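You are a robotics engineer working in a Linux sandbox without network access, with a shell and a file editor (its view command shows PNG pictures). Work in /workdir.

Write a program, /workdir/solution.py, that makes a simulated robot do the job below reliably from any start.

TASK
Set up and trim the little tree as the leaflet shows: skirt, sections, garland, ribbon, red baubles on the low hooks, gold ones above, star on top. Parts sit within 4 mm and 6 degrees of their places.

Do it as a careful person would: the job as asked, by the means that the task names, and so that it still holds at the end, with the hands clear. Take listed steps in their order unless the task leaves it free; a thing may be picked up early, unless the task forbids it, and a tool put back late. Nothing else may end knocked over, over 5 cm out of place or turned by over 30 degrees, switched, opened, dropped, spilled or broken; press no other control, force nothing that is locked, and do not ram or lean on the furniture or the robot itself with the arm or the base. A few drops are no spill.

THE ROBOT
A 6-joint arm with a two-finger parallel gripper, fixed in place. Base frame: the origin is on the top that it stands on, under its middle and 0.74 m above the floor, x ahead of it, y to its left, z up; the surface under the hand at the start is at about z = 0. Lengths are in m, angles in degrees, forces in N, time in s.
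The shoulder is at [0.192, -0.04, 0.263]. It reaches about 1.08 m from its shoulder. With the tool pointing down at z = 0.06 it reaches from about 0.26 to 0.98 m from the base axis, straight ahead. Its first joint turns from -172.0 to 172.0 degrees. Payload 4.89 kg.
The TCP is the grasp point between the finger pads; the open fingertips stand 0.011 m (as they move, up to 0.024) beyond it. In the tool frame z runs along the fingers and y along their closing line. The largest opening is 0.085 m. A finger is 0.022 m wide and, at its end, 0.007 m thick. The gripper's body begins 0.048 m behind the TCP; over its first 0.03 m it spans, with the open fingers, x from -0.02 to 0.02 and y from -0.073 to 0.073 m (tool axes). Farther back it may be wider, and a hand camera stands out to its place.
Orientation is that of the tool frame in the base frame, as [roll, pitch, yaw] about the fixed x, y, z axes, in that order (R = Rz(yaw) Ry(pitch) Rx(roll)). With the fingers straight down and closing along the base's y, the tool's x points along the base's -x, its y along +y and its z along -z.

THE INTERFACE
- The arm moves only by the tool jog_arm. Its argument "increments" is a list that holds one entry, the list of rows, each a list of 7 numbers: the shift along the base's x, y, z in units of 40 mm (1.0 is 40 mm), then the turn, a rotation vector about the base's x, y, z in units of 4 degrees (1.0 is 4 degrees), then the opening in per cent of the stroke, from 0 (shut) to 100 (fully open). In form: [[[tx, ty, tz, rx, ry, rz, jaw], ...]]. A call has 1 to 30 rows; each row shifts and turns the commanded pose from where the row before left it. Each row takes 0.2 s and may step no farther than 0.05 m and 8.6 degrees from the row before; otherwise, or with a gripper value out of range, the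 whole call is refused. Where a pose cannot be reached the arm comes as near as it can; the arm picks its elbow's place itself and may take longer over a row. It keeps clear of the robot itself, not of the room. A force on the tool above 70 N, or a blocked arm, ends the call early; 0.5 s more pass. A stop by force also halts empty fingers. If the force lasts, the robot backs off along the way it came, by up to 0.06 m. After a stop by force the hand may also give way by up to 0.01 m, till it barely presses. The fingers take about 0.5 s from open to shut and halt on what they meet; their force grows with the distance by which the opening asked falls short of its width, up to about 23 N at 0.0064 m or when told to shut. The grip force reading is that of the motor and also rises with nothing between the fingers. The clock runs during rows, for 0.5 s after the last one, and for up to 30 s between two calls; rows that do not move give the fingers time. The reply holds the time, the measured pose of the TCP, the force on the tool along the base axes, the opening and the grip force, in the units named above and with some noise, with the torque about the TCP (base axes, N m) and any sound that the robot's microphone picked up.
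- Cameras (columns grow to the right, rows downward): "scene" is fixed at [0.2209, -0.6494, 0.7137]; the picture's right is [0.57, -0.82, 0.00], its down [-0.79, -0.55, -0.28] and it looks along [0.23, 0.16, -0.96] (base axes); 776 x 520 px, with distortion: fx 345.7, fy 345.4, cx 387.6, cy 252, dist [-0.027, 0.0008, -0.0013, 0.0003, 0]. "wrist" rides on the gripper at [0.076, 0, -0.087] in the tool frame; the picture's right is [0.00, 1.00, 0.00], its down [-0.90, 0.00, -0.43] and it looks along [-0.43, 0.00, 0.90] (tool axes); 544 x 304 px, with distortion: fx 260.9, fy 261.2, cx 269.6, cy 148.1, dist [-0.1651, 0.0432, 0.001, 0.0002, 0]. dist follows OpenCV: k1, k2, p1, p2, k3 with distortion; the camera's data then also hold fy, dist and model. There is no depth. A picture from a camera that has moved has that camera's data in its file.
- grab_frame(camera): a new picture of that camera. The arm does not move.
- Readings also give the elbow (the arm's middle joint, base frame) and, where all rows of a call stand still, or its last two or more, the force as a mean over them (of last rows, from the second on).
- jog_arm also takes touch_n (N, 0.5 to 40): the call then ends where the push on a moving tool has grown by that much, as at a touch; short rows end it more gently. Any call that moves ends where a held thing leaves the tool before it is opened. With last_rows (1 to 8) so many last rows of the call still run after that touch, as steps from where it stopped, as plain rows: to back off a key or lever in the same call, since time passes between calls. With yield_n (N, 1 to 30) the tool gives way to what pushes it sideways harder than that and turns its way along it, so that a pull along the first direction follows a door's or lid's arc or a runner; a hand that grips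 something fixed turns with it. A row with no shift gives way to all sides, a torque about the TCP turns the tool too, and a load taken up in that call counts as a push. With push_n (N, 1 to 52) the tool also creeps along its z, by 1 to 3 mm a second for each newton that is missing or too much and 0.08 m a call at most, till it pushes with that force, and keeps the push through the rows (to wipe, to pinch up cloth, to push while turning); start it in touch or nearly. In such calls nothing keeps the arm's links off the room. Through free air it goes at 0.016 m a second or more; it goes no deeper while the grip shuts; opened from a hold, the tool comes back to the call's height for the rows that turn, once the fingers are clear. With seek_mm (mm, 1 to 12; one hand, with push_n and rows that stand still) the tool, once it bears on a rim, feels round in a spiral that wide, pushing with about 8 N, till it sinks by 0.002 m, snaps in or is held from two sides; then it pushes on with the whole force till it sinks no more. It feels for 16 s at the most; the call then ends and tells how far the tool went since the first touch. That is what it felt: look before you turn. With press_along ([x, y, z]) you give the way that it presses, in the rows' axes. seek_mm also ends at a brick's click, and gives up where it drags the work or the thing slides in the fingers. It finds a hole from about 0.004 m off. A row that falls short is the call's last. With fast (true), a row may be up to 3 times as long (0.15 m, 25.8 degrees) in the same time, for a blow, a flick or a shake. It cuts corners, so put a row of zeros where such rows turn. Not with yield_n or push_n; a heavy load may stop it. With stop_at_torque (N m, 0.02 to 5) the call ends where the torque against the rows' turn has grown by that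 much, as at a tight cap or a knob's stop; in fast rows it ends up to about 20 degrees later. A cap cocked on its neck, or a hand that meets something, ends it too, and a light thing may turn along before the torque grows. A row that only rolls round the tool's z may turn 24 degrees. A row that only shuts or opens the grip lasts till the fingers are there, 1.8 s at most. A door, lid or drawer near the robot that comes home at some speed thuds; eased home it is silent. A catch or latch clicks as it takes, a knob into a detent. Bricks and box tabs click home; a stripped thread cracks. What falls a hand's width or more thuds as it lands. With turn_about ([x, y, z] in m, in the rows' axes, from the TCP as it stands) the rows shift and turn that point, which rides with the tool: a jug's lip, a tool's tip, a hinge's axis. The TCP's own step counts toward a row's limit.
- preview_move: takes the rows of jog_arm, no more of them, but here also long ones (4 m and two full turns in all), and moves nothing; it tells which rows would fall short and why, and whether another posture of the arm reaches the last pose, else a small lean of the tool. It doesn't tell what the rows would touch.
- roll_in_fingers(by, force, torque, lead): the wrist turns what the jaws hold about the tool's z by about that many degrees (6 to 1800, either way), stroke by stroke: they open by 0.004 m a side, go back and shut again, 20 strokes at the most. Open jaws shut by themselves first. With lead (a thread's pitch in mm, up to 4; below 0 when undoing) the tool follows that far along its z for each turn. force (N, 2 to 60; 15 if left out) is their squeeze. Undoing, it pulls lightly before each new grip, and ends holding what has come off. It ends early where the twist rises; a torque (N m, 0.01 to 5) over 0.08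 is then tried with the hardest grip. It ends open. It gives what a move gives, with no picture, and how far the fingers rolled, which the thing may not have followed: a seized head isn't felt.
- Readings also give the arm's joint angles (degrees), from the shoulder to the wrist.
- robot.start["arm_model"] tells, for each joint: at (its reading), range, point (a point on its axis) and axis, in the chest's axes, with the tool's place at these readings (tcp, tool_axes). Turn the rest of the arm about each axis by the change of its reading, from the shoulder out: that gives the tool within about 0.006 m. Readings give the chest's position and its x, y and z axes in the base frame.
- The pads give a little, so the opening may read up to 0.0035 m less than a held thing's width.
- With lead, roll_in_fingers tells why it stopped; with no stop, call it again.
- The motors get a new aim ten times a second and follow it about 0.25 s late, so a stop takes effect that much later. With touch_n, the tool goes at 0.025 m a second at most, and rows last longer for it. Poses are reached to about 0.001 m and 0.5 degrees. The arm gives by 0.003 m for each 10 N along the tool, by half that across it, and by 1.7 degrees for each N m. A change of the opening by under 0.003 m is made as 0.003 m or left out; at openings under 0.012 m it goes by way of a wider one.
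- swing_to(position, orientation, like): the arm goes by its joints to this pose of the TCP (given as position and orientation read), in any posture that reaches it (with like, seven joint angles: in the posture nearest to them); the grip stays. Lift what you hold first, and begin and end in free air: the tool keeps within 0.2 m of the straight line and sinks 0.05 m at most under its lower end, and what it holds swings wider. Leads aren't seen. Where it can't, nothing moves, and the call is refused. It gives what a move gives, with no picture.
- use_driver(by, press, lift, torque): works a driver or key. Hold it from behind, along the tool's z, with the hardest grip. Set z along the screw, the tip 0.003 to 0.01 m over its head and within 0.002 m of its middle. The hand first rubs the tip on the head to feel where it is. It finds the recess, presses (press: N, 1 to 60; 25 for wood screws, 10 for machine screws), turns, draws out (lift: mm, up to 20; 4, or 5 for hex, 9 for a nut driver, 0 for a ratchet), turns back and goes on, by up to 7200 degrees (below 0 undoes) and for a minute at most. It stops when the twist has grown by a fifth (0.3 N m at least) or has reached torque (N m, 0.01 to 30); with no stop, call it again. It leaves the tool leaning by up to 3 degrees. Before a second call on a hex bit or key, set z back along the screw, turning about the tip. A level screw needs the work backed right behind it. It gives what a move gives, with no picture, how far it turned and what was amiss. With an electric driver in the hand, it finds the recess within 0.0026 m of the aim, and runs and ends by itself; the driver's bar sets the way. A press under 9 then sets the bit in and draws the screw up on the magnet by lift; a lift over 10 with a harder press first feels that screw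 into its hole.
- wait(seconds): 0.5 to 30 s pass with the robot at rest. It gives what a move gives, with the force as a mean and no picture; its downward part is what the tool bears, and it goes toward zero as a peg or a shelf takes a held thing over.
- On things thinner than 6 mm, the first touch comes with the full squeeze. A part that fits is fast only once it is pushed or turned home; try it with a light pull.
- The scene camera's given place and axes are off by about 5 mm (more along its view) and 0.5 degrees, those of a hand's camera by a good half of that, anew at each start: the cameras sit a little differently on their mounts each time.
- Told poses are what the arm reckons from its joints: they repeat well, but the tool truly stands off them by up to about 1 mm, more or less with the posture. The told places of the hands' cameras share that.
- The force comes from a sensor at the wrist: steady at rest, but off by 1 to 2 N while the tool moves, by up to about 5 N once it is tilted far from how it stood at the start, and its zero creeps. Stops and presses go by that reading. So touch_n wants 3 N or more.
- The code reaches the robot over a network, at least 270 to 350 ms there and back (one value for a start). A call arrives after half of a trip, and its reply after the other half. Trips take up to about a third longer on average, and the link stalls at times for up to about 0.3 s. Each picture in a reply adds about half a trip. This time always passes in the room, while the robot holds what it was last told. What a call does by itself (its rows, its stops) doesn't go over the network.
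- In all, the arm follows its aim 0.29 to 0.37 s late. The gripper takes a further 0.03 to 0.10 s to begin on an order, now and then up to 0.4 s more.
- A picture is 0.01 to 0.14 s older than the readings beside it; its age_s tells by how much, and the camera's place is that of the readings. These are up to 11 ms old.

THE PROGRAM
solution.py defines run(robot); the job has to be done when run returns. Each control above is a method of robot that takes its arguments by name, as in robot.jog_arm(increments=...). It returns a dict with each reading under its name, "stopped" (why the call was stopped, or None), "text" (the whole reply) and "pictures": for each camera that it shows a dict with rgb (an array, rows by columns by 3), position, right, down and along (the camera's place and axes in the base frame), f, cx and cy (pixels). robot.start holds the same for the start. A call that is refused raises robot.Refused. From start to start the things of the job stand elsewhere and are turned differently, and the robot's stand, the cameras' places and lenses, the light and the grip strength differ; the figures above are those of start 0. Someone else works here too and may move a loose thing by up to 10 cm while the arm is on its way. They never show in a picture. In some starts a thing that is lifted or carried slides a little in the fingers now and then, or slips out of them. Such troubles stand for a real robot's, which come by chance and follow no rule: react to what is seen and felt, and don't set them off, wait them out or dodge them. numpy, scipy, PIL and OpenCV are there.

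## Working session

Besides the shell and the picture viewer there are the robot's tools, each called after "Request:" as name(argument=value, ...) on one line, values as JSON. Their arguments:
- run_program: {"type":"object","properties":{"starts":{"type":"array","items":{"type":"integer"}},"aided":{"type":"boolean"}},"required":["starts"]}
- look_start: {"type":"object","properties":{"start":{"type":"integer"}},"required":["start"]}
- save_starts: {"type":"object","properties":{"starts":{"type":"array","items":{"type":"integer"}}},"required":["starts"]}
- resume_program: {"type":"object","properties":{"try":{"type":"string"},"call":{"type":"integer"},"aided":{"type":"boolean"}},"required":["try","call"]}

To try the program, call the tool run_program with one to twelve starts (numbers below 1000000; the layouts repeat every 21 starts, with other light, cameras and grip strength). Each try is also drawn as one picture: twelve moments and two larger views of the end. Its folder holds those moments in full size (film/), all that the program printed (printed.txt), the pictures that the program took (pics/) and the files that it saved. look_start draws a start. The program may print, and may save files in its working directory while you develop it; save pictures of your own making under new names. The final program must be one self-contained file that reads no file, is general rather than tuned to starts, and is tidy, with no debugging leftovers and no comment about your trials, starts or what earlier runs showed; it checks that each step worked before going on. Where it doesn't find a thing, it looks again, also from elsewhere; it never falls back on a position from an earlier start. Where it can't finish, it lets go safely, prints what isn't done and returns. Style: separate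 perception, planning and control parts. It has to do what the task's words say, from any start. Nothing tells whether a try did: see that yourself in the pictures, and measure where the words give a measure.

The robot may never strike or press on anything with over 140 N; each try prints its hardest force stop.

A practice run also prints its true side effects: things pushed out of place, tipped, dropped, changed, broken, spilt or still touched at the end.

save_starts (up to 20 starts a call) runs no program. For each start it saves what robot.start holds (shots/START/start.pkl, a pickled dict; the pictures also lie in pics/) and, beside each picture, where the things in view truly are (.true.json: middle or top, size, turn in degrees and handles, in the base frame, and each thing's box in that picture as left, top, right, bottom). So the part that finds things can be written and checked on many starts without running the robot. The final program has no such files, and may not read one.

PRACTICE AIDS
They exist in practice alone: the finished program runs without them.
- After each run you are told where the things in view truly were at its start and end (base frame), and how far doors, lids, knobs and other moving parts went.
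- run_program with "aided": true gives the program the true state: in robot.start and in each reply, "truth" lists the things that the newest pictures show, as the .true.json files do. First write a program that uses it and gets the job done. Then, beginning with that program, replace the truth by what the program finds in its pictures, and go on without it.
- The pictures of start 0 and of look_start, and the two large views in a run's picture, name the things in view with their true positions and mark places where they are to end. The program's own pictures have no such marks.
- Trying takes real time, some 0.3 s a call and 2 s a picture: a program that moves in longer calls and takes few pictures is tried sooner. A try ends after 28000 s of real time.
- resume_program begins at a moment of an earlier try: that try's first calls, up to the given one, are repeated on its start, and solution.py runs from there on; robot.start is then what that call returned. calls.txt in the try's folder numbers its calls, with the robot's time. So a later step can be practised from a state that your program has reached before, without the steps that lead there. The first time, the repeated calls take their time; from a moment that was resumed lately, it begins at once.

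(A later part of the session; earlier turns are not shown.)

```bash
cd /workdir && cat src/35_grips.py src/50_worker.py
```

```text
@dataclass(frozen=True, eq=False)
class Grip:
    hand: Frame        # in the frame of the part
    width: float
    opening: float     # before the grip
    release: float     # opening that lets it go
    cost: float
    sink: float = 0.0  # how far the loosened fingers have to slide down before they can open
    retreat: float = 0.06      # how far the hand then goes straight back

    @property
    def held(self):
        return self.hand.inverse()


def pinch(point, yaw, lean, width, depth=0.0, roll=0.0):
    """The hand with its fingertips this deep past a point."""
    hand = Frame(np.array(point, float), turn(roll * heading(yaw)) @ hand_turns(yaw, lean, 0.0))
    return hand.backed(fingertip(width) - depth)


def dip(lean):
    """How far the corner of a leaning fingertip lies below its middle."""
    return 0.011 * abs(np.sin(np.radians(lean)))


def trunk_grips(kind):
    lowest, width, leans = {"stand": (0.038, 0.019, (0, 15, -15)), "skirt": (0.029, 0.033, (0, 15, -15)),
                            "large": (0.058, 0.019, (0, 15, 25, 35, -20)), "middle": (0.0525, 0.019, (0, 15, 25, -20)),
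                            "small": (0.076, 0.010, (0, 20, -20))}[kind]
    for lean, yaw in product(leans, np.arange(0.0, 360, 15)):
        yield Grip(pinch((lowest + dip(lean)) * UP, yaw, lean, width), width, width + 0.024, width + 0.018,
                   0.006 * abs(lean) + 0.1 * (lean < 0))


def ring_grips(kind):
    """By the wall, with the pads flat on it."""
    for lean, yaw, side in product((0, -15, 15, -25, 25, -35, 35, -45, 45), np.arange(0.0, 360, 15), (1, -1)):
        if kind == "garland":
            point = 0.064 * heading(yaw) + (0.002 + dip(lean)) * UP
            yield Grip(pinch(point, yaw + 90 * side, lean, 0.011), 0.011, 0.03, 0.021, 0.03 * abs(lean))
        else:
            up_wall = UP * np.cos(np.radians(RIBBON_SLOPE)) - heading(yaw) * np.sin(np.radians(RIBBON_SLOPE))
            point = 0.0508 * heading(yaw) + (0.0095 + dip(lean)) * up_wall - 0.00015 * lean * heading(yaw + 90 * side)
            hand = pinch(point, yaw + 90 * side, lean, 0.004, roll=-side * RIBBON_SLOPE)
            yield Grip(hand, 0.004, 0.015, 0.013, 0.006 * abs(lean))


def ball_grip(centre, yaw, lean, roll, cost):
    """By a bauble's ball, near the lower corner of the pads."""
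    hand = pinch(centre, yaw, lean, 0.028, 0.004, roll)
    return Grip(hand.shifted(-0.004 * np.sign(lean) * hand.R[:, 0]), 0.028, 0.0345, 0.037, cost, retreat=0.045)


def bauble_grips():
    """With the loop between or beside the fingers. Those in which the camera sees the loop edge on cost most."""
    for lean, askew, side in product((26, 33, 41, 49, -26, -33, -41, -49, -57, -65), (0, -15, 15, -30, 30, -45, 45), (90, -90)):
        cost = 0.01 * abs(askew) + 0.004 * abs(abs(lean) - 35) + 0.3 * (lean < 0) + 0.4 * (-45 < lean < -30)
        yield ball_grip(BALL_RADIUS * UP, side + askew, lean, 0.0, cost)


def spare_grips(part):
    """Grips for a part that has fallen. Those for a bauble are from above whichever way it lies, clear of its loop."""
    if part.tipped:
        return [Grip(pinch(0.078 * UP, yaw, lean, 0.010, 0.007), 0.010, 0.026, 0.028, 0.05 * abs(lean))
                for lean, yaw in product((50, -50, 60, -60, 70, -70), np.arange(0.0, 360, 10))]
    if part.kind in SECTIONS:
        return grips_for(part.kind)
    if part.kind == "star":
        return [star_front_grip(way * lean, side, askew)
                for lean, way, side, askew in product((68, 80, 94, 108, 122), (1, -1), (90, -90), (0, 12, -12, 24, -24))]
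    leans = (0, 13, 20, 26, 33, 41, 49, 57, 65, 72)
    grips = [ball_grip(part.middle, yaw, lean, roll, 0.6 + 0.03 * abs(roll))
             for lean, yaw, roll in product(np.unique([leans, np.negative(leans)]), np.arange(0, 360, 7.5), (0, 8, -8))]
    rooms = part_clearance(part, placed_spheres(hand_spheres(grips[0].width), *stacked([grip.hand for grip in grips])))
    return [replace(grip, hand=part.frame.inverse() @ grip.hand) for grip, room in zip(grips, rooms) if room > -0.001]


def star_front_grip(lean, side, askew):
    """By the sleeve, under the points."""
    hand = pinch(0.0118 * UP, side + askew, lean, 0.018, 0.003)
    return Grip(hand, 0.018, 0.026, 0.028, 1.5 + 0.04 * abs(askew), sink=0.007, retreat=0.021)


def star_grips():
    """By the sleeve: with a finger on each face of the star, or else from the front, under its points.

    Those in which the camera looks down the star's axis cost more.
    """
    for lean, askew, side in product((15, 30, 45, 55, 65, -15, -30, -45, -55, -65), (0, -12, 12, -20, 20), (0, 180)):
        if abs(askew) < 15 or abs(lean) > 50:
            yield Grip(pinch((0.006 + dip(lean)) * UP, side + askew, lean, 0.018), 0.018, 0.03, 0.026,
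                       0.004 * abs(lean - 20) + 0.03 * abs(askew) + 0.3 * (-50 < lean < -20))
    for lean, side, askew in product((-68, 68, -80, 80), (90, -90), (0, 6, -6, 12, -12)):
        yield star_front_grip(lean, side, askew)


@cache
def grips_for(kind):
    if kind in TRINKETS:
        return list(star_grips() if kind == "star" else bauble_grips())
    return list(ring_grips(kind) if kind in RINGS else trunk_grips(kind))


def threading_shifts(out):
    """Where a bauble passes, from its place on a hook that points out: its loop goes over the tip, inwards, and down."""
    return [along * out + up * UP for along, up in ((0.032, 0.0188), (0.016, 0.0188), (0, 0.0095), (0, 0.0015))]


def hanging_entries(section, k):
    """Ways of a bauble on to a hook, one for each way round."""
    hung = hung_frame(section, k)
    return [[hung.shifted(shift) @ turned(spin(side)) for shift in threading_shifts(-hung.R[:, 1])] for side in (0, 180)]


def stacking_entries(kind, tree):
    """Ways of a part down the tree's axis, one for each turn that it may have there."""
    shape = KINDS[kind]
    if kind in RINGS:
        above, rest = 0.075, 0.007 if kind == "ribbon" else 0.005
    else:
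        above, rest = shape.sleeve + (0.035 if kind == "skirt" else 0.012), 0.0
    yaws = np.arange(0, 360, 90 if shape.period >= 90 else 15)
    return [[tree @ upright((shape.seat + z) * UP, yaw) for z in (above, (above + rest) / 2, rest)] for yaw in yaws]


def resting_frames(kind, pockets, places):
    """A part as it rests on these places of the table, and a bauble upright in these pockets."""
    rest = STAR_LYING if kind == "star" else BAUBLE_LYING if kind in BAUBLES else upright(0.001 * UP)
    frames = [upright(place, yaw) @ rest @ turned(spin(side))
              for place, yaw, side in product(places, range(0, 360, 90), (0, 180))]
    return frames + [upright(pocket, yaw) for pocket, yaw in product(pockets, range(0, 360, 30)) if kind in BAUBLES]


def staging_frames(bauble, places):
    """A bauble, tilted as it is now, on these places of the table with its loop pointing away from the robot."""
    lying = bauble.frame.shifted(BALL_RADIUS * UP - bauble.middle)
    return [upright(place, bearing(place - SHOULDER) - bearing(lying.R[:, 2]) + aside) @ lying
            for place, aside in product(places, (0, 45, -45))]


def pushing_ways(point, direction, run_up, obstacles):
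    """Clear ways on which the side of the shut fingers comes down and then pushes along a direction up to a point."""
    for roll, side in product((0, 20, -20, 35, -35, 50, -50), (1, -1)):
        hand = hand_pose(point - 0.011 * direction * [1, 1, 0], bearing(side * direction), 0.0, roll).backed(fingertip(0.0))
        start = hand.shifted(-run_up * direction)
        way = [start.backed(APPROACH), start.backed(APPROACH / 2), start, hand]
        if clearances(way[:-1], 0.0, obstacles).min() > 0.001:
            yield way


def risk(room):
    """What a clearance costs: nothing when it is ample, without limit when things overlap."""
    return np.where(room < -0.003, np.inf, 2 * np.exp(-np.maximum(room, -0.003) / 0.004) + np.exp(-np.abs(room) / 0.02))


def leaving_poses(part, hand):
    """The way on which the hand takes a part from where it rests."""
    if part.hook is not None:
        return [hand.shifted(shift) for shift in threading_shifts(-heading(part.frame.yaw + 90))[-2::-1]]
    if part.kind in BAUBLES:
        return [hand.raised(0.009), hand.raised(0.009).backed(0.025)]
    if part.kind in RINGS and 40 < part.frame.tilt < 75:       # it leans on something, and a hook may reach through it
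        return [hand.raised(0.004).shifted(0.006 * part.frame.R[:, 2]), hand.raised(0.01).shifted(0.04 * part.frame.R[:, 2])]
    may_be_on_peg = part.kind == "star" or part.frame.p[2] > part.shape.seat - 0.01
    return [hand.raised(0.008), hand.raised(max(0.02, may_be_on_peg * (part.shape.sleeve + 0.008)))]


def placing_poses(entry, grip):
    """The hand's way in with a part, and its way out again."""
    hands = [frame @ grip.hand for frame in entry]
    return hands + [hands[-1].backed(grip.retreat * k / 3) for k in (1, 2, 3)]


def rooms(groups, gap, obstacles, spots=(), loads=None):
    """The least clearance in each of several equally long groups of hand poses.

    Column 0 is that from the obstacles; one more column follows for each of the parts in spots.
    """
    poses = [pose for group in groups for pose in group]
    columns = [clearances(poses, gap, obstacles)]
    if spots:
        hand = placed_spheres(hand_spheres(gap), *stacked(poses))
        columns += [part_clearance(spot, hand) for spot in spots]
    least = np.stack(columns, 1).reshape(len(groups), -1, len(columns)).min(1)
    if loads is not None:
        least = np.minimum(least, np.stack([obstacles.clearance(loads)] + [part_clearance(s, loads) for s in spots], 1))
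    return least


def taking_rooms(part, grips, obstacles, spots=()):
    """The rooms of the hand and of the lifted part for each grip. A bauble's loop needs room all along its way."""
    hands = [part.frame @ grip.hand for grip in grips]
    groups = [[hand.backed(APPROACH * k / 4) for k in range(5)] + leaving_poses(part, hand) for hand in hands]
    p, R = stacked([group[-1] @ grip.held for group, grip in zip(groups, grips)])
    loads = [placed_spheres(part_spheres(part.kind), p, R)]
    if part.kind in BAUBLES and part.hook is None:
        lifted = leaving_poses(part, part.frame)[0].p
        loop = np.array(part_extras(part.kind))
        loads += [placed_spheres(loop, lifted + share * (p - lifted), R) for share in (0, 0.25, 0.5, 0.75)]
    return rooms(groups, grips[0].opening, obstacles, spots, np.concatenate(loads, 1))


def placing_costs(entries, grip, obstacles):
    return risk(rooms([placing_poses(entry, grip) for entry in entries], grip.release, obstacles)[:, 0])


def rank_entries(entries, grip, obstacles, hand):
    """Those entries that are clear, the roomiest and the nearest to the hand first."""
    costs = placing_costs(entries, grip, obstacles) + [0.1 * effort(hand, entry[0] @ grip.hand) for entry in entries]
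    return [entries[k] for k in np.argsort(costs) if np.isfinite(costs[k])]


def eased_entries(entries, grip, planned, obstacles):
    """Clear entries for a bauble that sits aslant in the hand. Where room is short, it goes on its hook aslant."""
    slant = Rotation.from_matrix(planned.hand.R @ grip.held.R).as_rotvec(degrees=True)
    top, ranked = upright((LOOP_Z + LOOP_RADIUS) * UP), []
    for share, entry in product((0.0, 0.3, 0.6, 1.0), entries):
        entry = [frame @ top @ turned(turn(share * slant)) @ top.inverse() for frame in entry]
        ranked.append((placing_costs([entry], grip, obstacles)[0] + 0.1 * share * np.linalg.norm(slant), entry))
    return [entry for cost, entry in sorted(ranked, key=lambda item: item[0]) if np.isfinite(cost)]


def rank_grips(part, grips, entries, obstacles, count):
    """The best grips for a part, each after its cost: the hand is clear both where it takes it and where it sets it."""
    costs = risk(taking_rooms(part, grips, obstacles)[:, 0]) + [grip.cost for grip in grips] if grips else []
    ranked = []
    for k in np.argsort(costs):
        if np.isinf(costs[k]) or (len(ranked) >= count and costs[k] > ranked[count - 1][0]):
            break
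        cost = costs[k] + placing_costs(entries, grips[k], obstacles).min()
        if np.isfinite(cost):
            ranked = sorted(ranked + [(cost, grips[k])], key=lambda item: item[0])
    return ranked[:count]


EASY_COST, SHIFTING_COST = 3.3, 7.0        # of a grip with room to spare, and of setting a bauble down elsewhere first


def hanging_grips(part, entries, obstacles):
    """The grips with which a bauble is better hung at once than set down elsewhere first."""
    ranked = rank_grips(part, grips_for(part.kind), entries, obstacles, 10)
    if not ranked or ranked[0][0] > EASY_COST:
        ranked += rank_grips(part, spare_grips(part), entries, obstacles, 10)
    return [grip for cost, grip in ranked if cost < SHIFTING_COST]


def resting_entries(part, pockets, places, entries, obstacles):
    """Ever wider choices of ways to set a part down.

    First come those after which it is easiest to take for one of its entries; the last only bring it into the open.
    """
    grips, frames = grips_for(part.kind), resting_frames(part.kind, pockets, places)
    later = np.array([grip.cost + placing_costs(entries, grip, obstacles).min() for grip in grips])
    grips, later = list(compress(grips, later <= later.min() + 3.0)), later[later <= later.min() + 3.0]
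    costs = np.array([np.min(later + risk(taking_rooms(replace(part, frame=frame), grips, obstacles)[:, 0])) for frame in frames])
    choices = [list(compress(frames, costs < costs.min() + slack)) for slack in (1.0, 4.0)]
    if part.kind in BAUBLES:
        choices.append(staging_frames(part, places))
    return [[[frame.raised(0.03), frame.raised(0.002)] for frame in choice] for choice in choices if choice]


def plan_hanging(baubles, section, hooks, obstacles):
    """The choices of bauble and hook to go on with, each after the cost of hanging them all.

    The obstacles leave these baubles out.
    """
    grips = grips_for(baubles[0].kind)
    entries = [hanging_entries(section, k) for k in hooks]
    spots = baubles + [Part("", baubles[0].kind, pair[0][-1]) for pair in entries]
    taking = [taking_rooms(bauble, grips, obstacles, spots) for bauble in baubles]
    hanging = [rooms([placing_poses(pair[int(grip.hand.R[1, 2] < 0)], grip) for grip in grips], grips[0].release,
                     obstacles, spots, np.array([[(*frame(BALL_RADIUS * UP), BALL_RADIUS) for frame in pair[0]]]))
               for pair in entries]
    own = np.array([grip.cost for grip in grips])
    suits_lying = np.array([abs(hand_angles(grip.hand)[1]) > 40 for grip in grips])

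    @cache
    def options(left, free):
        found = []
        for b, h in product(left, free):
            present = [0] + [1 + k for k in left - {b}] + [1 + len(baubles) + k for k in range(len(hooks)) if k not in free]
            placing = own + risk(hanging[h][:, present].min(1))
            at_once = np.min(placing + risk(taking[b][:, present].min(1)))
< truncated lines 287-367 >
...     return Obstacles(parts, self.scene.tray, self.scene.leaflet, self.ground)

    @property
    def load(self):
        return self.carried and load_spheres(self.carried.kind, self.grip.held)

    def check_hold(self):
        """Raises a failure if the carried part has left the fingers."""
        part = self.carried
        if part and self.arm.gap < EMPTY_GAP:
            self.scene.let_fall(part, (self.arm.pose @ self.grip.held).p)
            self.carried, self.dropped = None, part
            raise Failure(f"the {part.name} slipped out of the fingers")

    @property
    def gap(self):
        """The widest that the fingers will be on the next move."""
        return self.arm.gap if self.carried else max(self.arm.gap, self.arm.opening)

    def pace(self, way):
        """The length of the rows along a way. They are short where there is little room, since the arm cuts corners."""
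        room = clearances(way, self.gap, self.obstacles(), self.load)
        return np.clip(1.6 * ndimage.minimum_filter1d(room, 3), 0.005, 0.04)

    def go(self, way, step=None):
        """Runs along a way through free air, and checks that the hand and its load have arrived."""
        arm = self.arm
        arrived = arm.follow(way, step or self.pace(way))
        if not arrived or np.linalg.norm(arm.pose.p - way[-1].p) > 0.0012:
            arm.rest()
        arm.reckon()
        self.check_hold()
        if not arrived or np.linalg.norm(arm.pose.p - way[-1].p) > 0.003:
            raise Failure("the hand was held up on its way")

    def feel(self, pose, force, step=0.0015):
        """Creeps to a pose. If it meets something, tells how far short of the pose the hand is then."""
        met = self.arm.feel(pose, force, step)
        if not met and np.linalg.norm(self.arm.pose.p - pose.p) > 0.003:
            self.arm.rest()
        self.check_hold()
        short = float(np.linalg.norm(self.arm.pose.p - pose.p))
        return short if met or short > 0.003 else 0.0

    def way_to(self, goal, then=()):
        """A clear way that the robot agrees to, with the poses that are to follow it; None if there is none."""
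        ways = clear_ways(self.arm.pose, goal, self.gap, self.obstacles(), self.load)
        return next((way for way in islice(ways, 5) if self.arm.can_follow(way, then)), None)

    def withdraw(self):
        """Takes the hand a little away from whatever it is near."""
        self.arm.reckon()
        ways = withdrawing_ways(self.arm.pose, self.arm.gap, self.obstacles(), self.load)
        if way := next(filter(self.arm.can_follow, ways), None):
            self.feel(way[-1], 10, 0.005)
            self.arm.reckon()

    def push(self, point, direction, distance):
        """Pushes a light thing, by about this distance, with the side of the shut fingers till they are at the point."""
        self.arm.opening = 0.0
        for stroke in pushing_ways(point, direction, distance + 0.008, self.obstacles()):
            way = self.way_to(stroke[0], stroke[1:])
            if way:
                self.go(way)
                if not self.feel(stroke[-2], 5, 0.003):
                    self.feel(stroke[-1], 6, 0.0007)
                return self.go(stroke[-2::-1], 0.006)
        raise Failure("there is no room to push")

    # --- Looking ---

    def look(self):
        return View(self.arm.picture(), self.arm.pose, self.arm.gap, self.camera)

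    def look_from(self, poses):
        """A view from the first of these poses that can be reached; None if there is none."""
        if way := next(filter(None, map(self.way_to, poses[:24:3])), None):
            self.go(way)
            return self.look()
        return None

    def look_at(self, target, distance, yaw=0.0, lean=FROM_ABOVE, keep_yaw=False):
        loose_yaw = None if keep_yaw else self.arm.pose.yaw
        view = self.look_from(viewing_poses(np.array(target), distance, yaw, lean, self.obstacles(), loose_yaw))
        if view is None:
            raise Failure("there is no place to look from")
        return view

    def look_round(self, part, distance):
        """Slanting views of a loose part, each from another side."""
        poses = slanting_poses(part.middle, distance, self.arm.pose.yaw, self.obstacles(), self.obstacles(part))
        while view := self.look_from(poses):
            yield view
            poses = [pose for pose in poses if np.linalg.norm(pose(CAMERA_AT) - view.eye.p) > 0.6 * distance]

    def overview(self, yaw, x=0.33):
        return [self.look_at([x, y, 0], 0.48, yaw, -10, True) for y in (-0.8, -0.45, -0.1)]

    def survey(self):
        """Finds the leaflet and the kit from high up, and calibrates the camera on the stand."""
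        scene, stand = self.scene, self.scene.parts["stand"]
        self.go([self.arm.pose.raised(max(0.0, 0.37 - self.arm.pose.p[2]))])
        self.ground = LEAFLET_HEIGHT * np.cos(np.radians(LEAFLET_LEAN)) - 0.02
        for yaw, x in ((180, 0.33), (90, 0.25), (-90, 0.4)):
            views = self.overview(yaw, x)
            if scene.spot_kit(views):
                break
        for sideways in ((-0.55, -0.75), (-0.9, -0.7, -0.5), (-0.6, -0.4, -0.2)):
            scene.leaflet = scene.leaflet or find_leaflet([self.look_at([0.05, y, 0.08], 0.5, 0, 15, True) for y in sideways])
        if scene.leaflet is None or any(part.frame is None for part in scene.parts.values()):
            raise Failure("the leaflet or some of the kit is not to be seen")
        self.ground = 0.0
        for _ in range(3):
            stand.frame = upright(stand.frame.p * [1, 1, 0])
            close = [self.look_at(stand.frame.p, 0.25, yaw, 0, True) for yaw in (0, 90, 180, -120)]
            if calibrate([(stand, close)] + [(part, views) for part in scene.of_kind("skirt", "garland")]) > LEAST_SHARE["stand"]:
                stand.fitted = True
                scene.spot_kit(views)
                return
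            self.locate(stand)
        raise Failure("the stand cannot be measured")

    def locate(self, part):
        """Measures a loose part from close by. Where it is no longer in its place, it is sought further afield."""
        if not (self.on_its_peg(part) or self.close_up(part) or self.seek(part)):
            raise Failure(f"the {part.name} is not to be found")
        if part is self.dropped:
            self.dropped = None

    def seek(self, part):
        """Seeks a lost part from afar, and checks each likely spot from close by. Tells whether it was found."""
        last, ruled_out = part.frame, []
        for views, centre, radius in self.searches(part):
            for _ in range(2):
                if not self.scene.glimpse(part, views, centre, radius, ruled_out):
                    break
                ruled_out.append(part.middle)
                if self.close_up(part):
                    return True
                part.frame = last
        return False

    def on_its_peg(self, part):
        """Whether a part sits on its own peg. One that went astray near there may have come down on it."""
        seat = self.scene.seat_of(part)
        if not part.shape.sleeve or np.linalg.norm((part.frame.p - seat.p)[:2]) > 0.06:
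            return False
        if not part.astray:
            return self.scene.is_seated(part)
        stances = checking_views(replace(part, frame=seat), seat.p)
        return self.scene.spot_seated(part, [self.look_at(*stance) for stance in stances])

    def searches(self, part):
        """Views in which to seek a lost part, with the centre and radius of what they show."""
        foot = self.scene.parts["stand"].frame.p
        yield list(islice(self.look_round(part, 0.38), 2)), part.middle, 0.25
        yield self.overview(180), *EVERYWHERE
        for yaw in range(0, 360, 90) if part.kind in TRINKETS else ():
            yield [self.look_at(foot + 0.08 * heading(yaw), 0.3, yaw + side, 30) for side in (-25, 25)], foot, 0.25
        yield self.overview(90, 0.2), *EVERYWHERE
        yield self.overview(-90, 0.45), *EVERYWHERE

    def close_up(self, part):
        """Looks at a loose part till it is seen where it was expected. Tells whether it was."""
        for _ in range(3):
            before = part.middle
            if not self.sight(part):
                return False
            if np.linalg.norm(part.middle - before) < 0.02:
                return True
        return False

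    def sight(self, part):
        """Looks for a loose part about where it was. Tells whether it was found."""
        scene, before = self.scene, part.middle
        distance = 0.19 if part.kind in TRINKETS else 0.2 + 1.1 * part.shape.radius
        if part.seat is not None:
            if not scene.spot_tray([self.look_at(scene.tray.p, 0.26)], scene.tray.p, 0.13):
                return False
            if not part.astray or np.linalg.norm(part.middle - before) > 0.005:
                return True
        elif not part.astray:
            if part.kind in TRINKETS or scene.spot_level(part, [self.look_at(part.frame.p, distance)], before, 0.13):
                return True
        views, sides = [], self.look_round(part, distance)
        for more in (3, 2):
            views += islice(sides, more)
            if len(views) < 2:
                return False
            if part.seat is not None and scene.refine(part, views):
                return True
            part.seat = None
            if scene.spot_fallen(part, views):
                return True
        return False

    # --- Handling ---

    def choose_grip(self, part, grips, entries, brushed=()):
        """A grip with which the part can be taken, carried and set in its place, and the way to it; None if there is none."""
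        obstacles = self.obstacles(part, *brushed)
        grips = [grip for grip in grips if (part, grip) not in self.spent] or grips
        for _, grip in rank_grips(part, grips, entries, obstacles, 10):
            hand = part.frame @ grip.hand
            taking = [hand] + leaving_poses(part, hand)
            self.arm.opening = grip.opening
            way = self.way_to(hand.backed(APPROACH), taking)
            for entry in rank_entries(entries, grip, obstacles, hand)[:3 * bool(way)]:
                placing, load = placing_poses(entry, grip), load_spheres(part.kind, grip.held)
                carrying = next(clear_ways(taking[-1], placing[0], grip.width, obstacles, load), None)
                if carrying and self.arm.can_follow(way + taking + carrying, placing):
                    return grip, way
        return None

    def take(self, part, choice):
        """Grips a part, lifts it and measures how it sits in the hand."""
        if choice is None:
            part.astray = True
            raise Failure(f"there is no way to grip the {part.name}")
        arm, (grip, way) = self.arm, choice
        try:
            self.go(way)
            short = self.close_on(part, grip)
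        except Failure:
            part.astray = True
            self.spent.add((part, grip))
            raise
        self.carried, self.origin = part, part.frame
        self.planned, self.grip = grip, replace(grip, hand=grip.hand.backed(short), retreat=grip.retreat / 2)
        leaving = leaving_poses(part, arm.aim)
        part.seat, part.hook, part.fitted = None, None, False
        self.go(leaving, 0.006)
        self.gauge()

    def close_on(self, part, grip):
        """Looks once more, goes in and shuts the fingers. Tells how far short of the planned grip they are."""
        if not self.scene.refine(part, [self.look()]):
            raise Failure(f"the {part.name} is not where it was")
        hand = part.frame @ grip.hand
        if self.feel(hand.backed(0.02), 5, 0.004) or (short := self.feel(hand, 5)) > 0.005:
            raise Failure(f"the hand met something on its way to the {part.name}")
        self.arm.grip(0)
        if not self.arm.holds(grip.width):
            self.arm.grip(grip.opening)
            raise Failure(f"the fingers missed the {part.name}")
        return short

    def gauge(self):
        """Measures how the carried part sits in the hand."""
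        part = self.carried
        if not self.arm.holds(self.grip.width):
            raise Failure(f"the {part.name} has shifted in the fingers")
        fix = measure_held(self.look(), part.kind, self.grip.held)
        if convincing(fix, part.kind):
            self.grip = replace(self.grip, hand=fix.frame.inverse())

    def hand_for(self, frame):
        return frame @ self.grip.hand

    def carry(self, entries):
        """Carries the part to the start of the first of these entries that can be reached."""
        for entry in entries[:6]:
            placing = placing_poses(entry, self.grip)
            if way := self.way_to(placing[0], placing[1:]):
                self.go(way)
                return entry
        raise Failure(f"there is no way to carry the {self.carried.name}")

    def bring(self, ranked_entries):
        """Carries the part to an entry that is still clear once it is known how the part sits in the hand there."""
        for _ in range(3):
            entry = self.carry(ranked_entries())
            self.gauge()
            placing = placing_poses(entry, self.grip)
            if clearances(placing, self.grip.release, self.obstacles()).min() > -0.005 and self.arm.can_follow(placing):
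                return entry
        raise Failure(f"there is no room to set the {self.carried.name} in")

    def fetch(self, part, choice, entries):
        """Takes a part and brings it to the best of these entries."""
        self.take(part, choice)
        return self.bring(lambda: rank_entries(entries, self.grip, self.obstacles(), self.arm.pose))

    def let_go(self, sink=0.0):
        """Opens the fingers and draws them back. With sink, they first loosen and let the part slide that far down."""
        part, arm = self.carried, self.arm
        self.check_hold()
        part.frame, part.astray, self.carried = arm.pose @ self.grip.held, True, None
        if sink:
            arm.grip(self.grip.width + 0.003)
            self.feel(arm.aim.raised(-sink), 5)
        arm.grip(self.grip.release)
        try:
            self.go([arm.aim.backed(self.planned.retreat)], 0.008)
        except Failure:
            self.withdraw()

    def set_down(self, part, choice, rests):
        """Takes a part and sets it down on the best of these ways."""
        rest = self.fetch(part, choice, rests)
        self.go([self.hand_for(rest[0])], 0.005)
        self.feel(self.hand_for(rest[-1].raised(-0.008)), 4)
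        self.let_go()

    def put_back(self):
        """Sets the carried part down where it was taken or, if there is no way there, under the hand."""
        above = self.origin.raised(0.03)
        way = self.way_to(self.hand_for(above)) or self.way_to(above @ self.planned.hand)
        if way:
            self.go(way)
        self.feel(self.arm.pose.raised(-self.arm.pose.p[2]), 5)
        self.let_go()
```

```bash
cd /workdir && cat src/55_job.py; cat /tmp/inv.py; cat dev/x.py
```

```text
class Job(Worker):
    """The steps of the leaflet."""
    ORDER = ("stand", "skirt", "large", "garland", "middle", "ribbon", "small", "red", "gold", "star")
    RING_SLACK = 0.0016        # a ring that lies further off the trunk's axis is pushed to the middle
    HOOK_SLACK = 1.8           # a section that is turned by less counts as not turned
    TURN_SLACK = 3.8           # a part that is turned further is put on again
    LEAN_SLACK = 4.5           # and so is a bauble that leans further

    def __init__(self, robot):
        super().__init__(robot)
        self.tried = Counter()     # how often each pair of bauble and hook has been taken up

    @property
    def tree(self):
        """The foot of the tree, turned like the large section."""
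        return upright(self.scene.parts["stand"].frame.p * [1, 1, 0], self.scene.parts["large"].frame.yaw)

    def next_kind(self):
        return next((kind for kind in self.ORDER if not all(part.fitted for part in self.scene.of_kind(kind))), None)

    def build(self):
        """Works through the steps, taking each up again after a trouble."""
        tries, trouble = Counter(), None
        while kind := self.next_kind():
            tries.update([kind, (kind, trouble)])
            if tries[kind] > 4 + 3 * len(self.scene.of_kind(kind)) or (trouble and tries[kind, trouble] > 3):
                raise Failure("the same step keeps failing")
            try:
                if trouble:
                    self.free_hand()
                    self.check_tree()
                self.fit(kind)
                trouble = None
            except Failure as failure:
                trouble = str(failure)
                print(f"Trouble: {trouble}.")

    def fit(self, kind):
        part = self.scene.of_kind(kind)[0]
        if kind == "stand":
            self.survey()
        elif kind == "skirt":
            if not self.make_room():
                self.stack(part)
        elif kind in BAUBLES:
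            self.hang(kind)
        elif kind in RINGS:
            self.lay_ring(part)
        elif kind == "star":
            self.align_hooks()
            self.check_baubles()
            self.crown(part)
        else:
            if part.astray and kind in RING_UNDER:
                self.uncover_ring(part)
            self.stack(part)

    def free_hand(self):
        self.withdraw()
        if self.carried:
            self.put_back()

    def stand_back(self):
        """Leaves the hand empty and well clear of the tree."""
        with suppress(Failure):
            self.free_hand()
        if self.scene.parts["stand"].fitted:
            with suppress(Failure):
                self.look_at(self.tree(0.2 * UP), 0.45, 90, 20)

    # --- Checks ---

    def is_turned(self, part):
        """Whether a part's hooks, or the star's points, are out of line with the large section's hooks."""
        return part.shape.period >= 90 and abs(wrap(part.frame.yaw - self.tree.yaw, 90)) > self.TURN_SLACK

    def check_tree(self):
        """Takes note if the tree has been moved."""
        for _ in range(2 * self.scene.parts["stand"].fitted):
            if not self.scene.spot_tree([self.look_at(self.tree.p, 0.36, yaw, 25, True) for yaw in (0, 180)]):
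                return

    def check_place(self, part, view=None):
        """Makes sure that a part is in its place on the tree, in a view at hand or else from several sides."""
        part.fitted = (view is not None and self.scene.confirm(part, view)) or any(
            self.scene.confirm(part, self.look_at(*stance)) for stance in checking_views(part, self.tree.p))
        if not part.fitted:
            part.astray, part.hook = True, None
            raise Failure(f"the {part.name} is not in its place")

    def check_bauble(self, part):
        """Makes sure that a bauble hangs on its hook, which may have turned with its section. Tells how far it leans."""
        section = self.scene.parts[TIER[part.kind]]
        view = self.look_at(*checking_views(part, self.tree.p)[0])
        part.fitted = self.scene.confirm(part, view)
        if not part.fitted:
            self.measure_hooks(part.hook, section)
            view = self.look_at(*checking_views(part, self.tree.p)[0])
            self.check_place(part, view)
        return measure_lean(view, part.kind, hung_frame(section, part.hook))

    def check_baubles(self):
        for part in sorted(self.scene.of_kind(*BAUBLES), key=lambda part: bearing(part.frame.p - self.tree.p)):
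            self.check_bauble(part)

    def measure_hooks(self, hook, *sections):
        """Measures how sections on the tree are turned, looking at a hook of the first one. A turn is checked by a new look."""
        for _ in range(3):
            notch, outward = hook_notch(sections[0], hook)
            view, before = self.look_at(notch, 0.22, bearing(outward), 5), [section.frame.yaw for section in sections]
            for section in sections:
                self.check_place(section, view)
                for part in self.scene.hung_on(section):
                    part.frame = hung_frame(section, part.hook)
            if all(abs(wrap(section.frame.yaw - yaw)) < self.HOOK_SLACK for section, yaw in zip(sections, before)):
                return

    # --- Steps ---

    def make_room(self):
        """Moves the stand a little if the tree would be crowded on it; it is then to be measured anew. Tells whether it did."""
        stand, place = self.scene.parts["stand"], better_site(self.scene)
        if place is not None:
            rests = [[upright(place + z * UP, stand.frame.yaw) for z in (0.02, 0.002)]]
            self.set_down(stand, self.choose_grip(stand, grips_for("stand"), rests), rests)
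        return place is not None

    def bring_to_tree(self, part):
        """Takes a part that has been located and brings it over the tree. Returns its way down from there."""
        scene, tree = self.scene, self.tree
        if part.kind == "large":
            _, tree = best_tree(tree.p, scene)
        if part.frame.on_table:
            scene.places.append(part.frame.p)
        grips, entries = grips_for(part.kind), stacking_entries(part.kind, tree)
        choice = self.choose_grip(part, grips, entries)
        if choice is None and part.kind == "star":
            self.shift(part, entries)
            self.locate(part)
            choice = self.choose_grip(part, grips, entries)
        return self.fetch(part, choice, entries)

    def stack(self, part):
        """Sets a part on the peg of the one below, unless it sits there already as it should."""
        self.locate(part)
        if not self.scene.is_seated(part) or self.is_turned(part):
            self.slide_on(part)
        part.frame = self.scene.seat_of(part)
        self.check_place(part)

    def slide_on(self, part):
        """Slides a part on to its peg. Where it meets the peg's top, it is measured anew and tried aside."""
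        entry, hover = self.bring_to_tree(part), part.shape.sleeve + 0.012
        self.go([self.hand_for(entry[0])], 0.005)
        for shift in [*np.zeros((2, 3)), *(0.004 * heading(np.arange(0, 360, 60)))]:
            seated = self.hand_for(entry[-1]).shifted(shift)
            self.go([seated.raised(hover)], 0.005)
            short = self.feel(seated.raised(-0.012), 12) - 0.012
            if -0.0055 < short < 0.013:
                break
            self.go([Frame(self.arm.pose.p + (hover - short) * UP, seated.R)], 0.005)
            if short < 0:
                raise Failure(f"there is nothing under the {part.name}")
            self.gauge()
        else:
            raise Failure(f"the {part.name} does not slide home")
        self.let_go(self.grip.sink + short * (short > 0.003))

    def crown(self, star):
        """Sets the star on top, in line with the hooks."""
        for _ in range(3):
            self.stack(star)
            if not self.is_turned(star):
                return

    def lay_ring(self, part):
        """Lays a ring round the trunk, unless it lies there already."""
        self.locate(part)
        if not self.scene.is_seated(part):
            entry = self.bring_to_tree(part)
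            seated = self.hand_for(entry[-1])
            self.go([self.hand_for(entry[0]), seated.raised(0.01)], 0.01)
            self.feel(seated, 4)
            self.let_go()
        part.frame = self.scene.seat_of(part)
        self.centre_ring(part)

    def uncover_ring(self, section):
        """Makes sure that a section that went astray has not upset the ring that it is to cover, unless it fell on its peg."""
        self.locate(section)
        if self.scene.is_seated(section):
            return
        if section.tipped or section.middle[2] > KINDS["large"].seat:
            self.shift(section, stacking_entries(section.kind, self.tree))
        self.centre_ring(self.scene.parts[RING_UNDER[section.kind]])

    def centre_ring(self, part):
        """Measures a ring on the tree. If it lies aside, pushes it to the middle, up the slope so that it does not jam."""
        radius, height = RING_RIM[part.kind]
        part.fitted = False
        off = self.ring_offset(part)
        for _ in range(3):
            if np.linalg.norm(off) > self.RING_SLACK:
                rim = self.tree.p + radius * unit(off) + (part.shape.seat + height) * UP
                self.push(rim, BRANCH_RISE * UP - unit(off), np.linalg.norm(off))
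                off = self.ring_offset(part)
        if np.linalg.norm(off) > SEAT_LIMIT:
            raise Failure(f"the {part.name} does not stay in the middle")
        part.fitted = True

    def ring_offset(self, part):
        """How far a ring lies off the tree's axis, as seen from opposite sides."""
        for yaws in ((0, 180), (90, -90)):
            views = [self.look_at(part.frame.p, 0.16 + part.shape.radius, yaw, 0, True) for yaw in yaws]
            if self.scene.confirm(part, *views):
                return (part.middle - self.tree.p) * [1, 1, 0]
        part.astray = True
        raise Failure(f"the {part.name} is not in its place")

    def hang(self, kind):
        """Hangs one more bauble of a kind, straight. One that cannot be taken the right way is first set down elsewhere."""
        scene, section = self.scene, self.scene.parts[TIER[kind]]
        loose = [part for part in scene.of_kind(kind) if not part.fitted]
        for part in loose:
            if part.hook is not None:
                return self.check_bauble(part)
            if part.astray:
                self.locate(part)
        free = [k for k in range(4) if k not in [part.hook for part in scene.hung_on(section)]]
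        _, part, hook = min(plan_hanging(loose, section, free, self.obstacles(*loose)),
                            key=lambda option: option[0] + 1.5 * self.tried[option[1:]])
        self.tried[part, hook] += 1
        self.measure_hooks(hook, section)
        self.locate(part)
        entries = hanging_entries(section, hook)
        choice = self.choose_grip(part, hanging_grips(part, entries, self.obstacles(part)), entries)
        if choice is None:
            return self.shift(part, entries)
        for _ in range(3):
            self.take(part, choice)
            self.hook_on(section, hook)
            choice = abs(self.check_bauble(part)) > self.LEAN_SLACK and self.choose_grip(part, grips_for(kind), entries)
            if not choice:
                return

    def hook_on(self, section, hook):
        """Puts the carried bauble on a hook."""
        part = self.carried
        entry = self.bring(lambda: eased_entries(hanging_entries(section, hook), self.grip, self.planned, self.obstacles()))
        threading = [self.hand_for(frame) for frame in entry]
        try:
            self.go(threading, 0.004)
            self.let_go()
        finally:
            if self.carried:
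                self.go(threading[1::-1], 0.004)
            else:
                part.frame, part.hook = hung_frame(section, hook), hook

    def shift(self, part, entries):
        """Sets a part down where it can be taken for one of these entries.

        If there is no other way to get it, it may brush past baubles that hang over it.
        """
        scene = self.scene
        pockets = [scene.tray(pocket) for pocket in free_pockets([other for other in scene.in_pockets if other is not part])]
        hanging = [other for other in scene.hung_on(scene.parts["large"]) if other is not part]
        for brushed, rests in product(([], hanging), resting_entries(part, pockets, scene.places, entries, self.obstacles(part))):
            if choice := self.choose_grip(part, spare_grips(part), rests, brushed):
                break
        self.set_down(part, choice, rests)

    def align_hooks(self):
        """Turns the middle section by one of its hooks till these stand over those of the large one."""
        large, middle = self.scene.parts["large"], self.scene.parts["middle"]
        for pushes in range(4):
            hook = round((45 - middle.frame.yaw) / 90) % 4
            self.measure_hooks(hook, middle, large)
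            off = wrap(middle.frame.yaw - large.frame.yaw, 90)
            if abs(off) < self.HOOK_SLACK or pushes == 3:
                return
            yaw = middle.frame.yaw + 90 * hook - off
            radius, direction = middle.shape.hook + 0.012, heading(yaw - 90 * np.sign(off))
            wire = middle.frame.p + radius * heading(yaw) + 0.005 * UP - 0.0013 * direction
            self.push(wire, direction, radius * np.radians(abs(off)))


def run(robot):
    job = Job(robot)
    try:
        job.build()
    except Failure as trouble:
        print(f"Giving up: {trouble}.")
    job.stand_back()
    undone = [part.name for part in job.scene.parts.values() if not part.fitted]
    print("Not in place: " + ", ".join(undone) + "." if undone else "The tree is set up and trimmed.")

_cal=calibrate
def calibrate(s): return _cal([x for x in s if x[0].kind!='skirt'])
_kit=Scene.spot_kit
def _spot_kit(self,views):
    sk=self.parts['skirt']; sk.frame=upright([0.45,-0.56,0.0]); sk.fitted=True
    r=_kit(self,views); sk.fitted=False; sk.astray=True
    return r
Scene.spot_kit=_spot_kit
Job.ORDER=Job.ORDER[:2]

# ---- dev instrumentation ----
import pickle, sys, time, traceback
_log=open('log.txt','w')
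def log(*a): _log.write(' '.join(map(str,a))+'\n'); _log.flush()
_print=print
def print(*a): log('PRINT',*a); _print(*a)
np.set_printoptions(precision=4,suppress=True,linewidth=220)
ZC={'large':0.0465,'middle':0.0435,'small':0.0495,'garland':0.005,'red':0.028,'gold':0.028,'skirt':0.022,'ribbon':0.009,'star':0.039,'stand':0.047}
class D: n=0; job=None; truth=[]; seen={}; final={}
def _err(kind,frame):
    if kind in ('fallen star','distant star'): kind='star'
    if kind in ('fallen ball','distant ball','loop') and D.truth:
        c=frame(0.028*UP); t=min([t for t in D.truth if 'mini' in t['name']] or D.truth,key=lambda t:np.linalg.norm(t['centre']-c))
        return 'err %.0f %.0f %.0f tilt %.0f/%.0f'%(*(1000*(c-t['centre'])),frame.tilt,t['tilt'])
    if kind not in ZC or not D.truth: return ''
    c=frame(ZC[kind]*UP); T=sorted([t for t in D.truth if kind in t['name'].split()],key=lambda t:np.linalg.norm(t['centre']-c))
    if not T: return 'unseen'
    t=T[0]; return 'err %.0f %.0f %.0f y%.0f tilt %.0f/%.0f'%(*(1000*(c-t['centre'])),wrap(frame.yaw-t['yaw'],KINDS[kind].period or 1e-9),frame.tilt,t['tilt'])
def _picture(self):
    r=self.robot.grab_frame(camera='wrist'); d=dict(r['pictures']['wrist']); l=self.reading; j=D.job
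    st=[f.name for f in traceback.extract_stack() if f.name not in ('_picture','look','look_at','look_from','look_round','close_up','<listcomp>','<genexpr>','<lambda>','wrapped')][-2:]
    D.truth=r.get('truth') or []
    d.update(truth=D.truth,tcp=l['position'],ori=l['orientation'],gap=l['finger_gap'],held=(j.grip.held.p,j.grip.held.R) if j.carried else None,carried=j.carried and j.carried.name,
        mount=(j.camera.mount.p,j.camera.mount.R),white=j.camera.white,tray=j.scene.tray and (j.scene.tray.p,j.scene.tray.R),
        parts={n:(p.kind,p.frame and p.frame.p,p.frame and p.frame.R,p.fitted) for n,p in j.scene.parts.items()})
    D.n+=1; tag=f'p{D.n:03d}_{D.cur}_'+'_'.join(st); pickle.dump(d,open(tag+'.pkl','wb')); log('  #',tag,'t',l['t'],'hand',np.round(self.pose.p,3),np.round(hand_angles(self.pose)))
    for t in D.truth:
        if 'bauble' in t['name']: continue
        o=D.seen.get(t['name']); c=np.array([*t['centre'],t['yaw']]); D.seen[t['name']]=c
        if o is not None and (np.linalg.norm((o-c)[:3])>0.0025 or abs(wrap((o-c)[3]))>2.5) and D.cur not in t['name']: log('   !! MOVED',tag,t['name'],np.round((c-o)*[1e3,1e3,1e3,1]),t.get('tilt'))
    for t in D.truth:
        if 'bauble' in t['name'] and t['centre'][2]>0.045 and D.cur in ('star','final'): D.final[(t['name'],round(t['centre'][0],2),round(t['centre'][1],2))]=t['tilt']
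    return r['pictures']['wrist']
Arm.picture=_picture; D.cur='survey'
def _wrap(owner,name,after=None,before=None):
    f=owner[name] if isinstance(owner,dict) else getattr(owner,name)
    def wrapped(*a,**k):
        if before: before(*a,**k)
        r=f(*a,**k)
        if after: after(r,*a,**k)
        return r
    if isinstance(owner,dict): owner[name]=wrapped
    else: setattr(owner,name,wrapped)
G=globals()
def _conv(r,fix,kind):
    if fix is None: log('     fix',kind,'None'); return
    key=(id(fix),fix.hits)
    if D.__dict__.get('last')==key: return
    D.last=key; inhand=D.job.carried is not None and D.job.carried.kind==kind
    f=D.job.arm.pose@fix.frame if inhand else fix.frame
    ch=''
    if inhand: d=D.job.grip.hand@fix.frame; ch='change %s %s'%(np.round(1000*d.p,1),np.round(Rotation.from_matrix(d.R).as_rotvec(degrees=True),1))
    log('     fix',kind,'OK' if r else '!!NO','%.2f/%.0f'%(fix.share,fix.sought),np.round(f.p,4),'yaw %.1f tilt %.1f'%(f.yaw,f.tilt),_err(kind,f),ch)
_wrap(G,'convincing',_conv)
_wrap(G,'calibrate',lambda r,s:log('mount',D.job.camera.mount.p,Rotation.from_matrix(D.job.camera.mount.R).as_rotvec(degrees=True),'share %.2f'%r,_err('stand',s[0][0].frame)))
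_wrap(G,'find_leaflet',lambda r,v:log('leaflet',r and (r.p,r.yaw)))
_wrap(G,'measure_hanging',lambda r,v,k,h:log('     hung %.2f'%r.share,np.round(1000*(h.inverse()@r.frame)([0,0,0.014])-[0,0,14],1),'lat %.1f'%np.degrees((h.inverse()@r.frame).R[0,2]),_err(k,r.frame)))
def _cur(name): D.cur=name.split()[0]; log('==',name,'t',D.job.arm.reading['t'],'cpu %.0f'%time.process_time())
_wrap(Job,'fit',before=lambda s,k:_cur(k)); _wrap(Job,'stand_back',before=lambda s:_cur('final')); _wrap(Job,'shift',before=lambda s,p,e:log('NOTE shift',p.name))
_wrap(Job,'ring_offset',lambda r,s,p:log('   ring off',np.round(1000*r,1)))
_wrap(Worker,'push',before=lambda s,p,d,l:log('NOTE push',D.cur,'%.1f'%(1000*l)))
_wrap(Worker,'check_hold',before=lambda s:s.carried and s.arm.gap<EMPTY_GAP and log('NOTE slip at',s.arm.pose.p,'from',s.origin.p))
_wrap(Worker,'choose_grip',lambda r,s,p,*a:log('   grip',p.name,'None') if r is None else log('   grip',p.name,np.round(hand_angles(r[0].hand)),'world',np.round(hand_angles(p.frame@r[0].hand))))
def _jog(r,s,poses,**o):
    l=s.reading
    if not r or o: log('     jog',o,'t',l['t'],l['position'],'left',np.round(1000*(poses[-1].p-s.pose.p),1),'F',l['wrist_force'],'gap',l['finger_gap'],str(l['stopped'])[:70])
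_wrap(Arm,'jog',_jog)
_wrap(Arm,'can_follow',lambda r,s,p,*a: r or log('     !! preview refused',np.round(p[-1].p,3)))
_wrap(Job,'__init__',lambda r,s,robot:setattr(D,'job',s))
_run=run
def run(robot):
    try: _run(robot)
    except Exception: log(traceback.format_exc()); raise
    finally: log('FINAL bauble tilts',list(D.final.values())); log('END t',D.job.arm.reading['t'],'cpu %.0f'%time.process_time())
_wrap(G,'measure_lean',lambda r,v,k,h:log('NOTE lean' if abs(r)>3 else '     lean','%.1f'%r,_err(k,h)))
_wrap(Arm,'grip',lambda r,s,o: o==0 and log('     shut to',s.gap))
```

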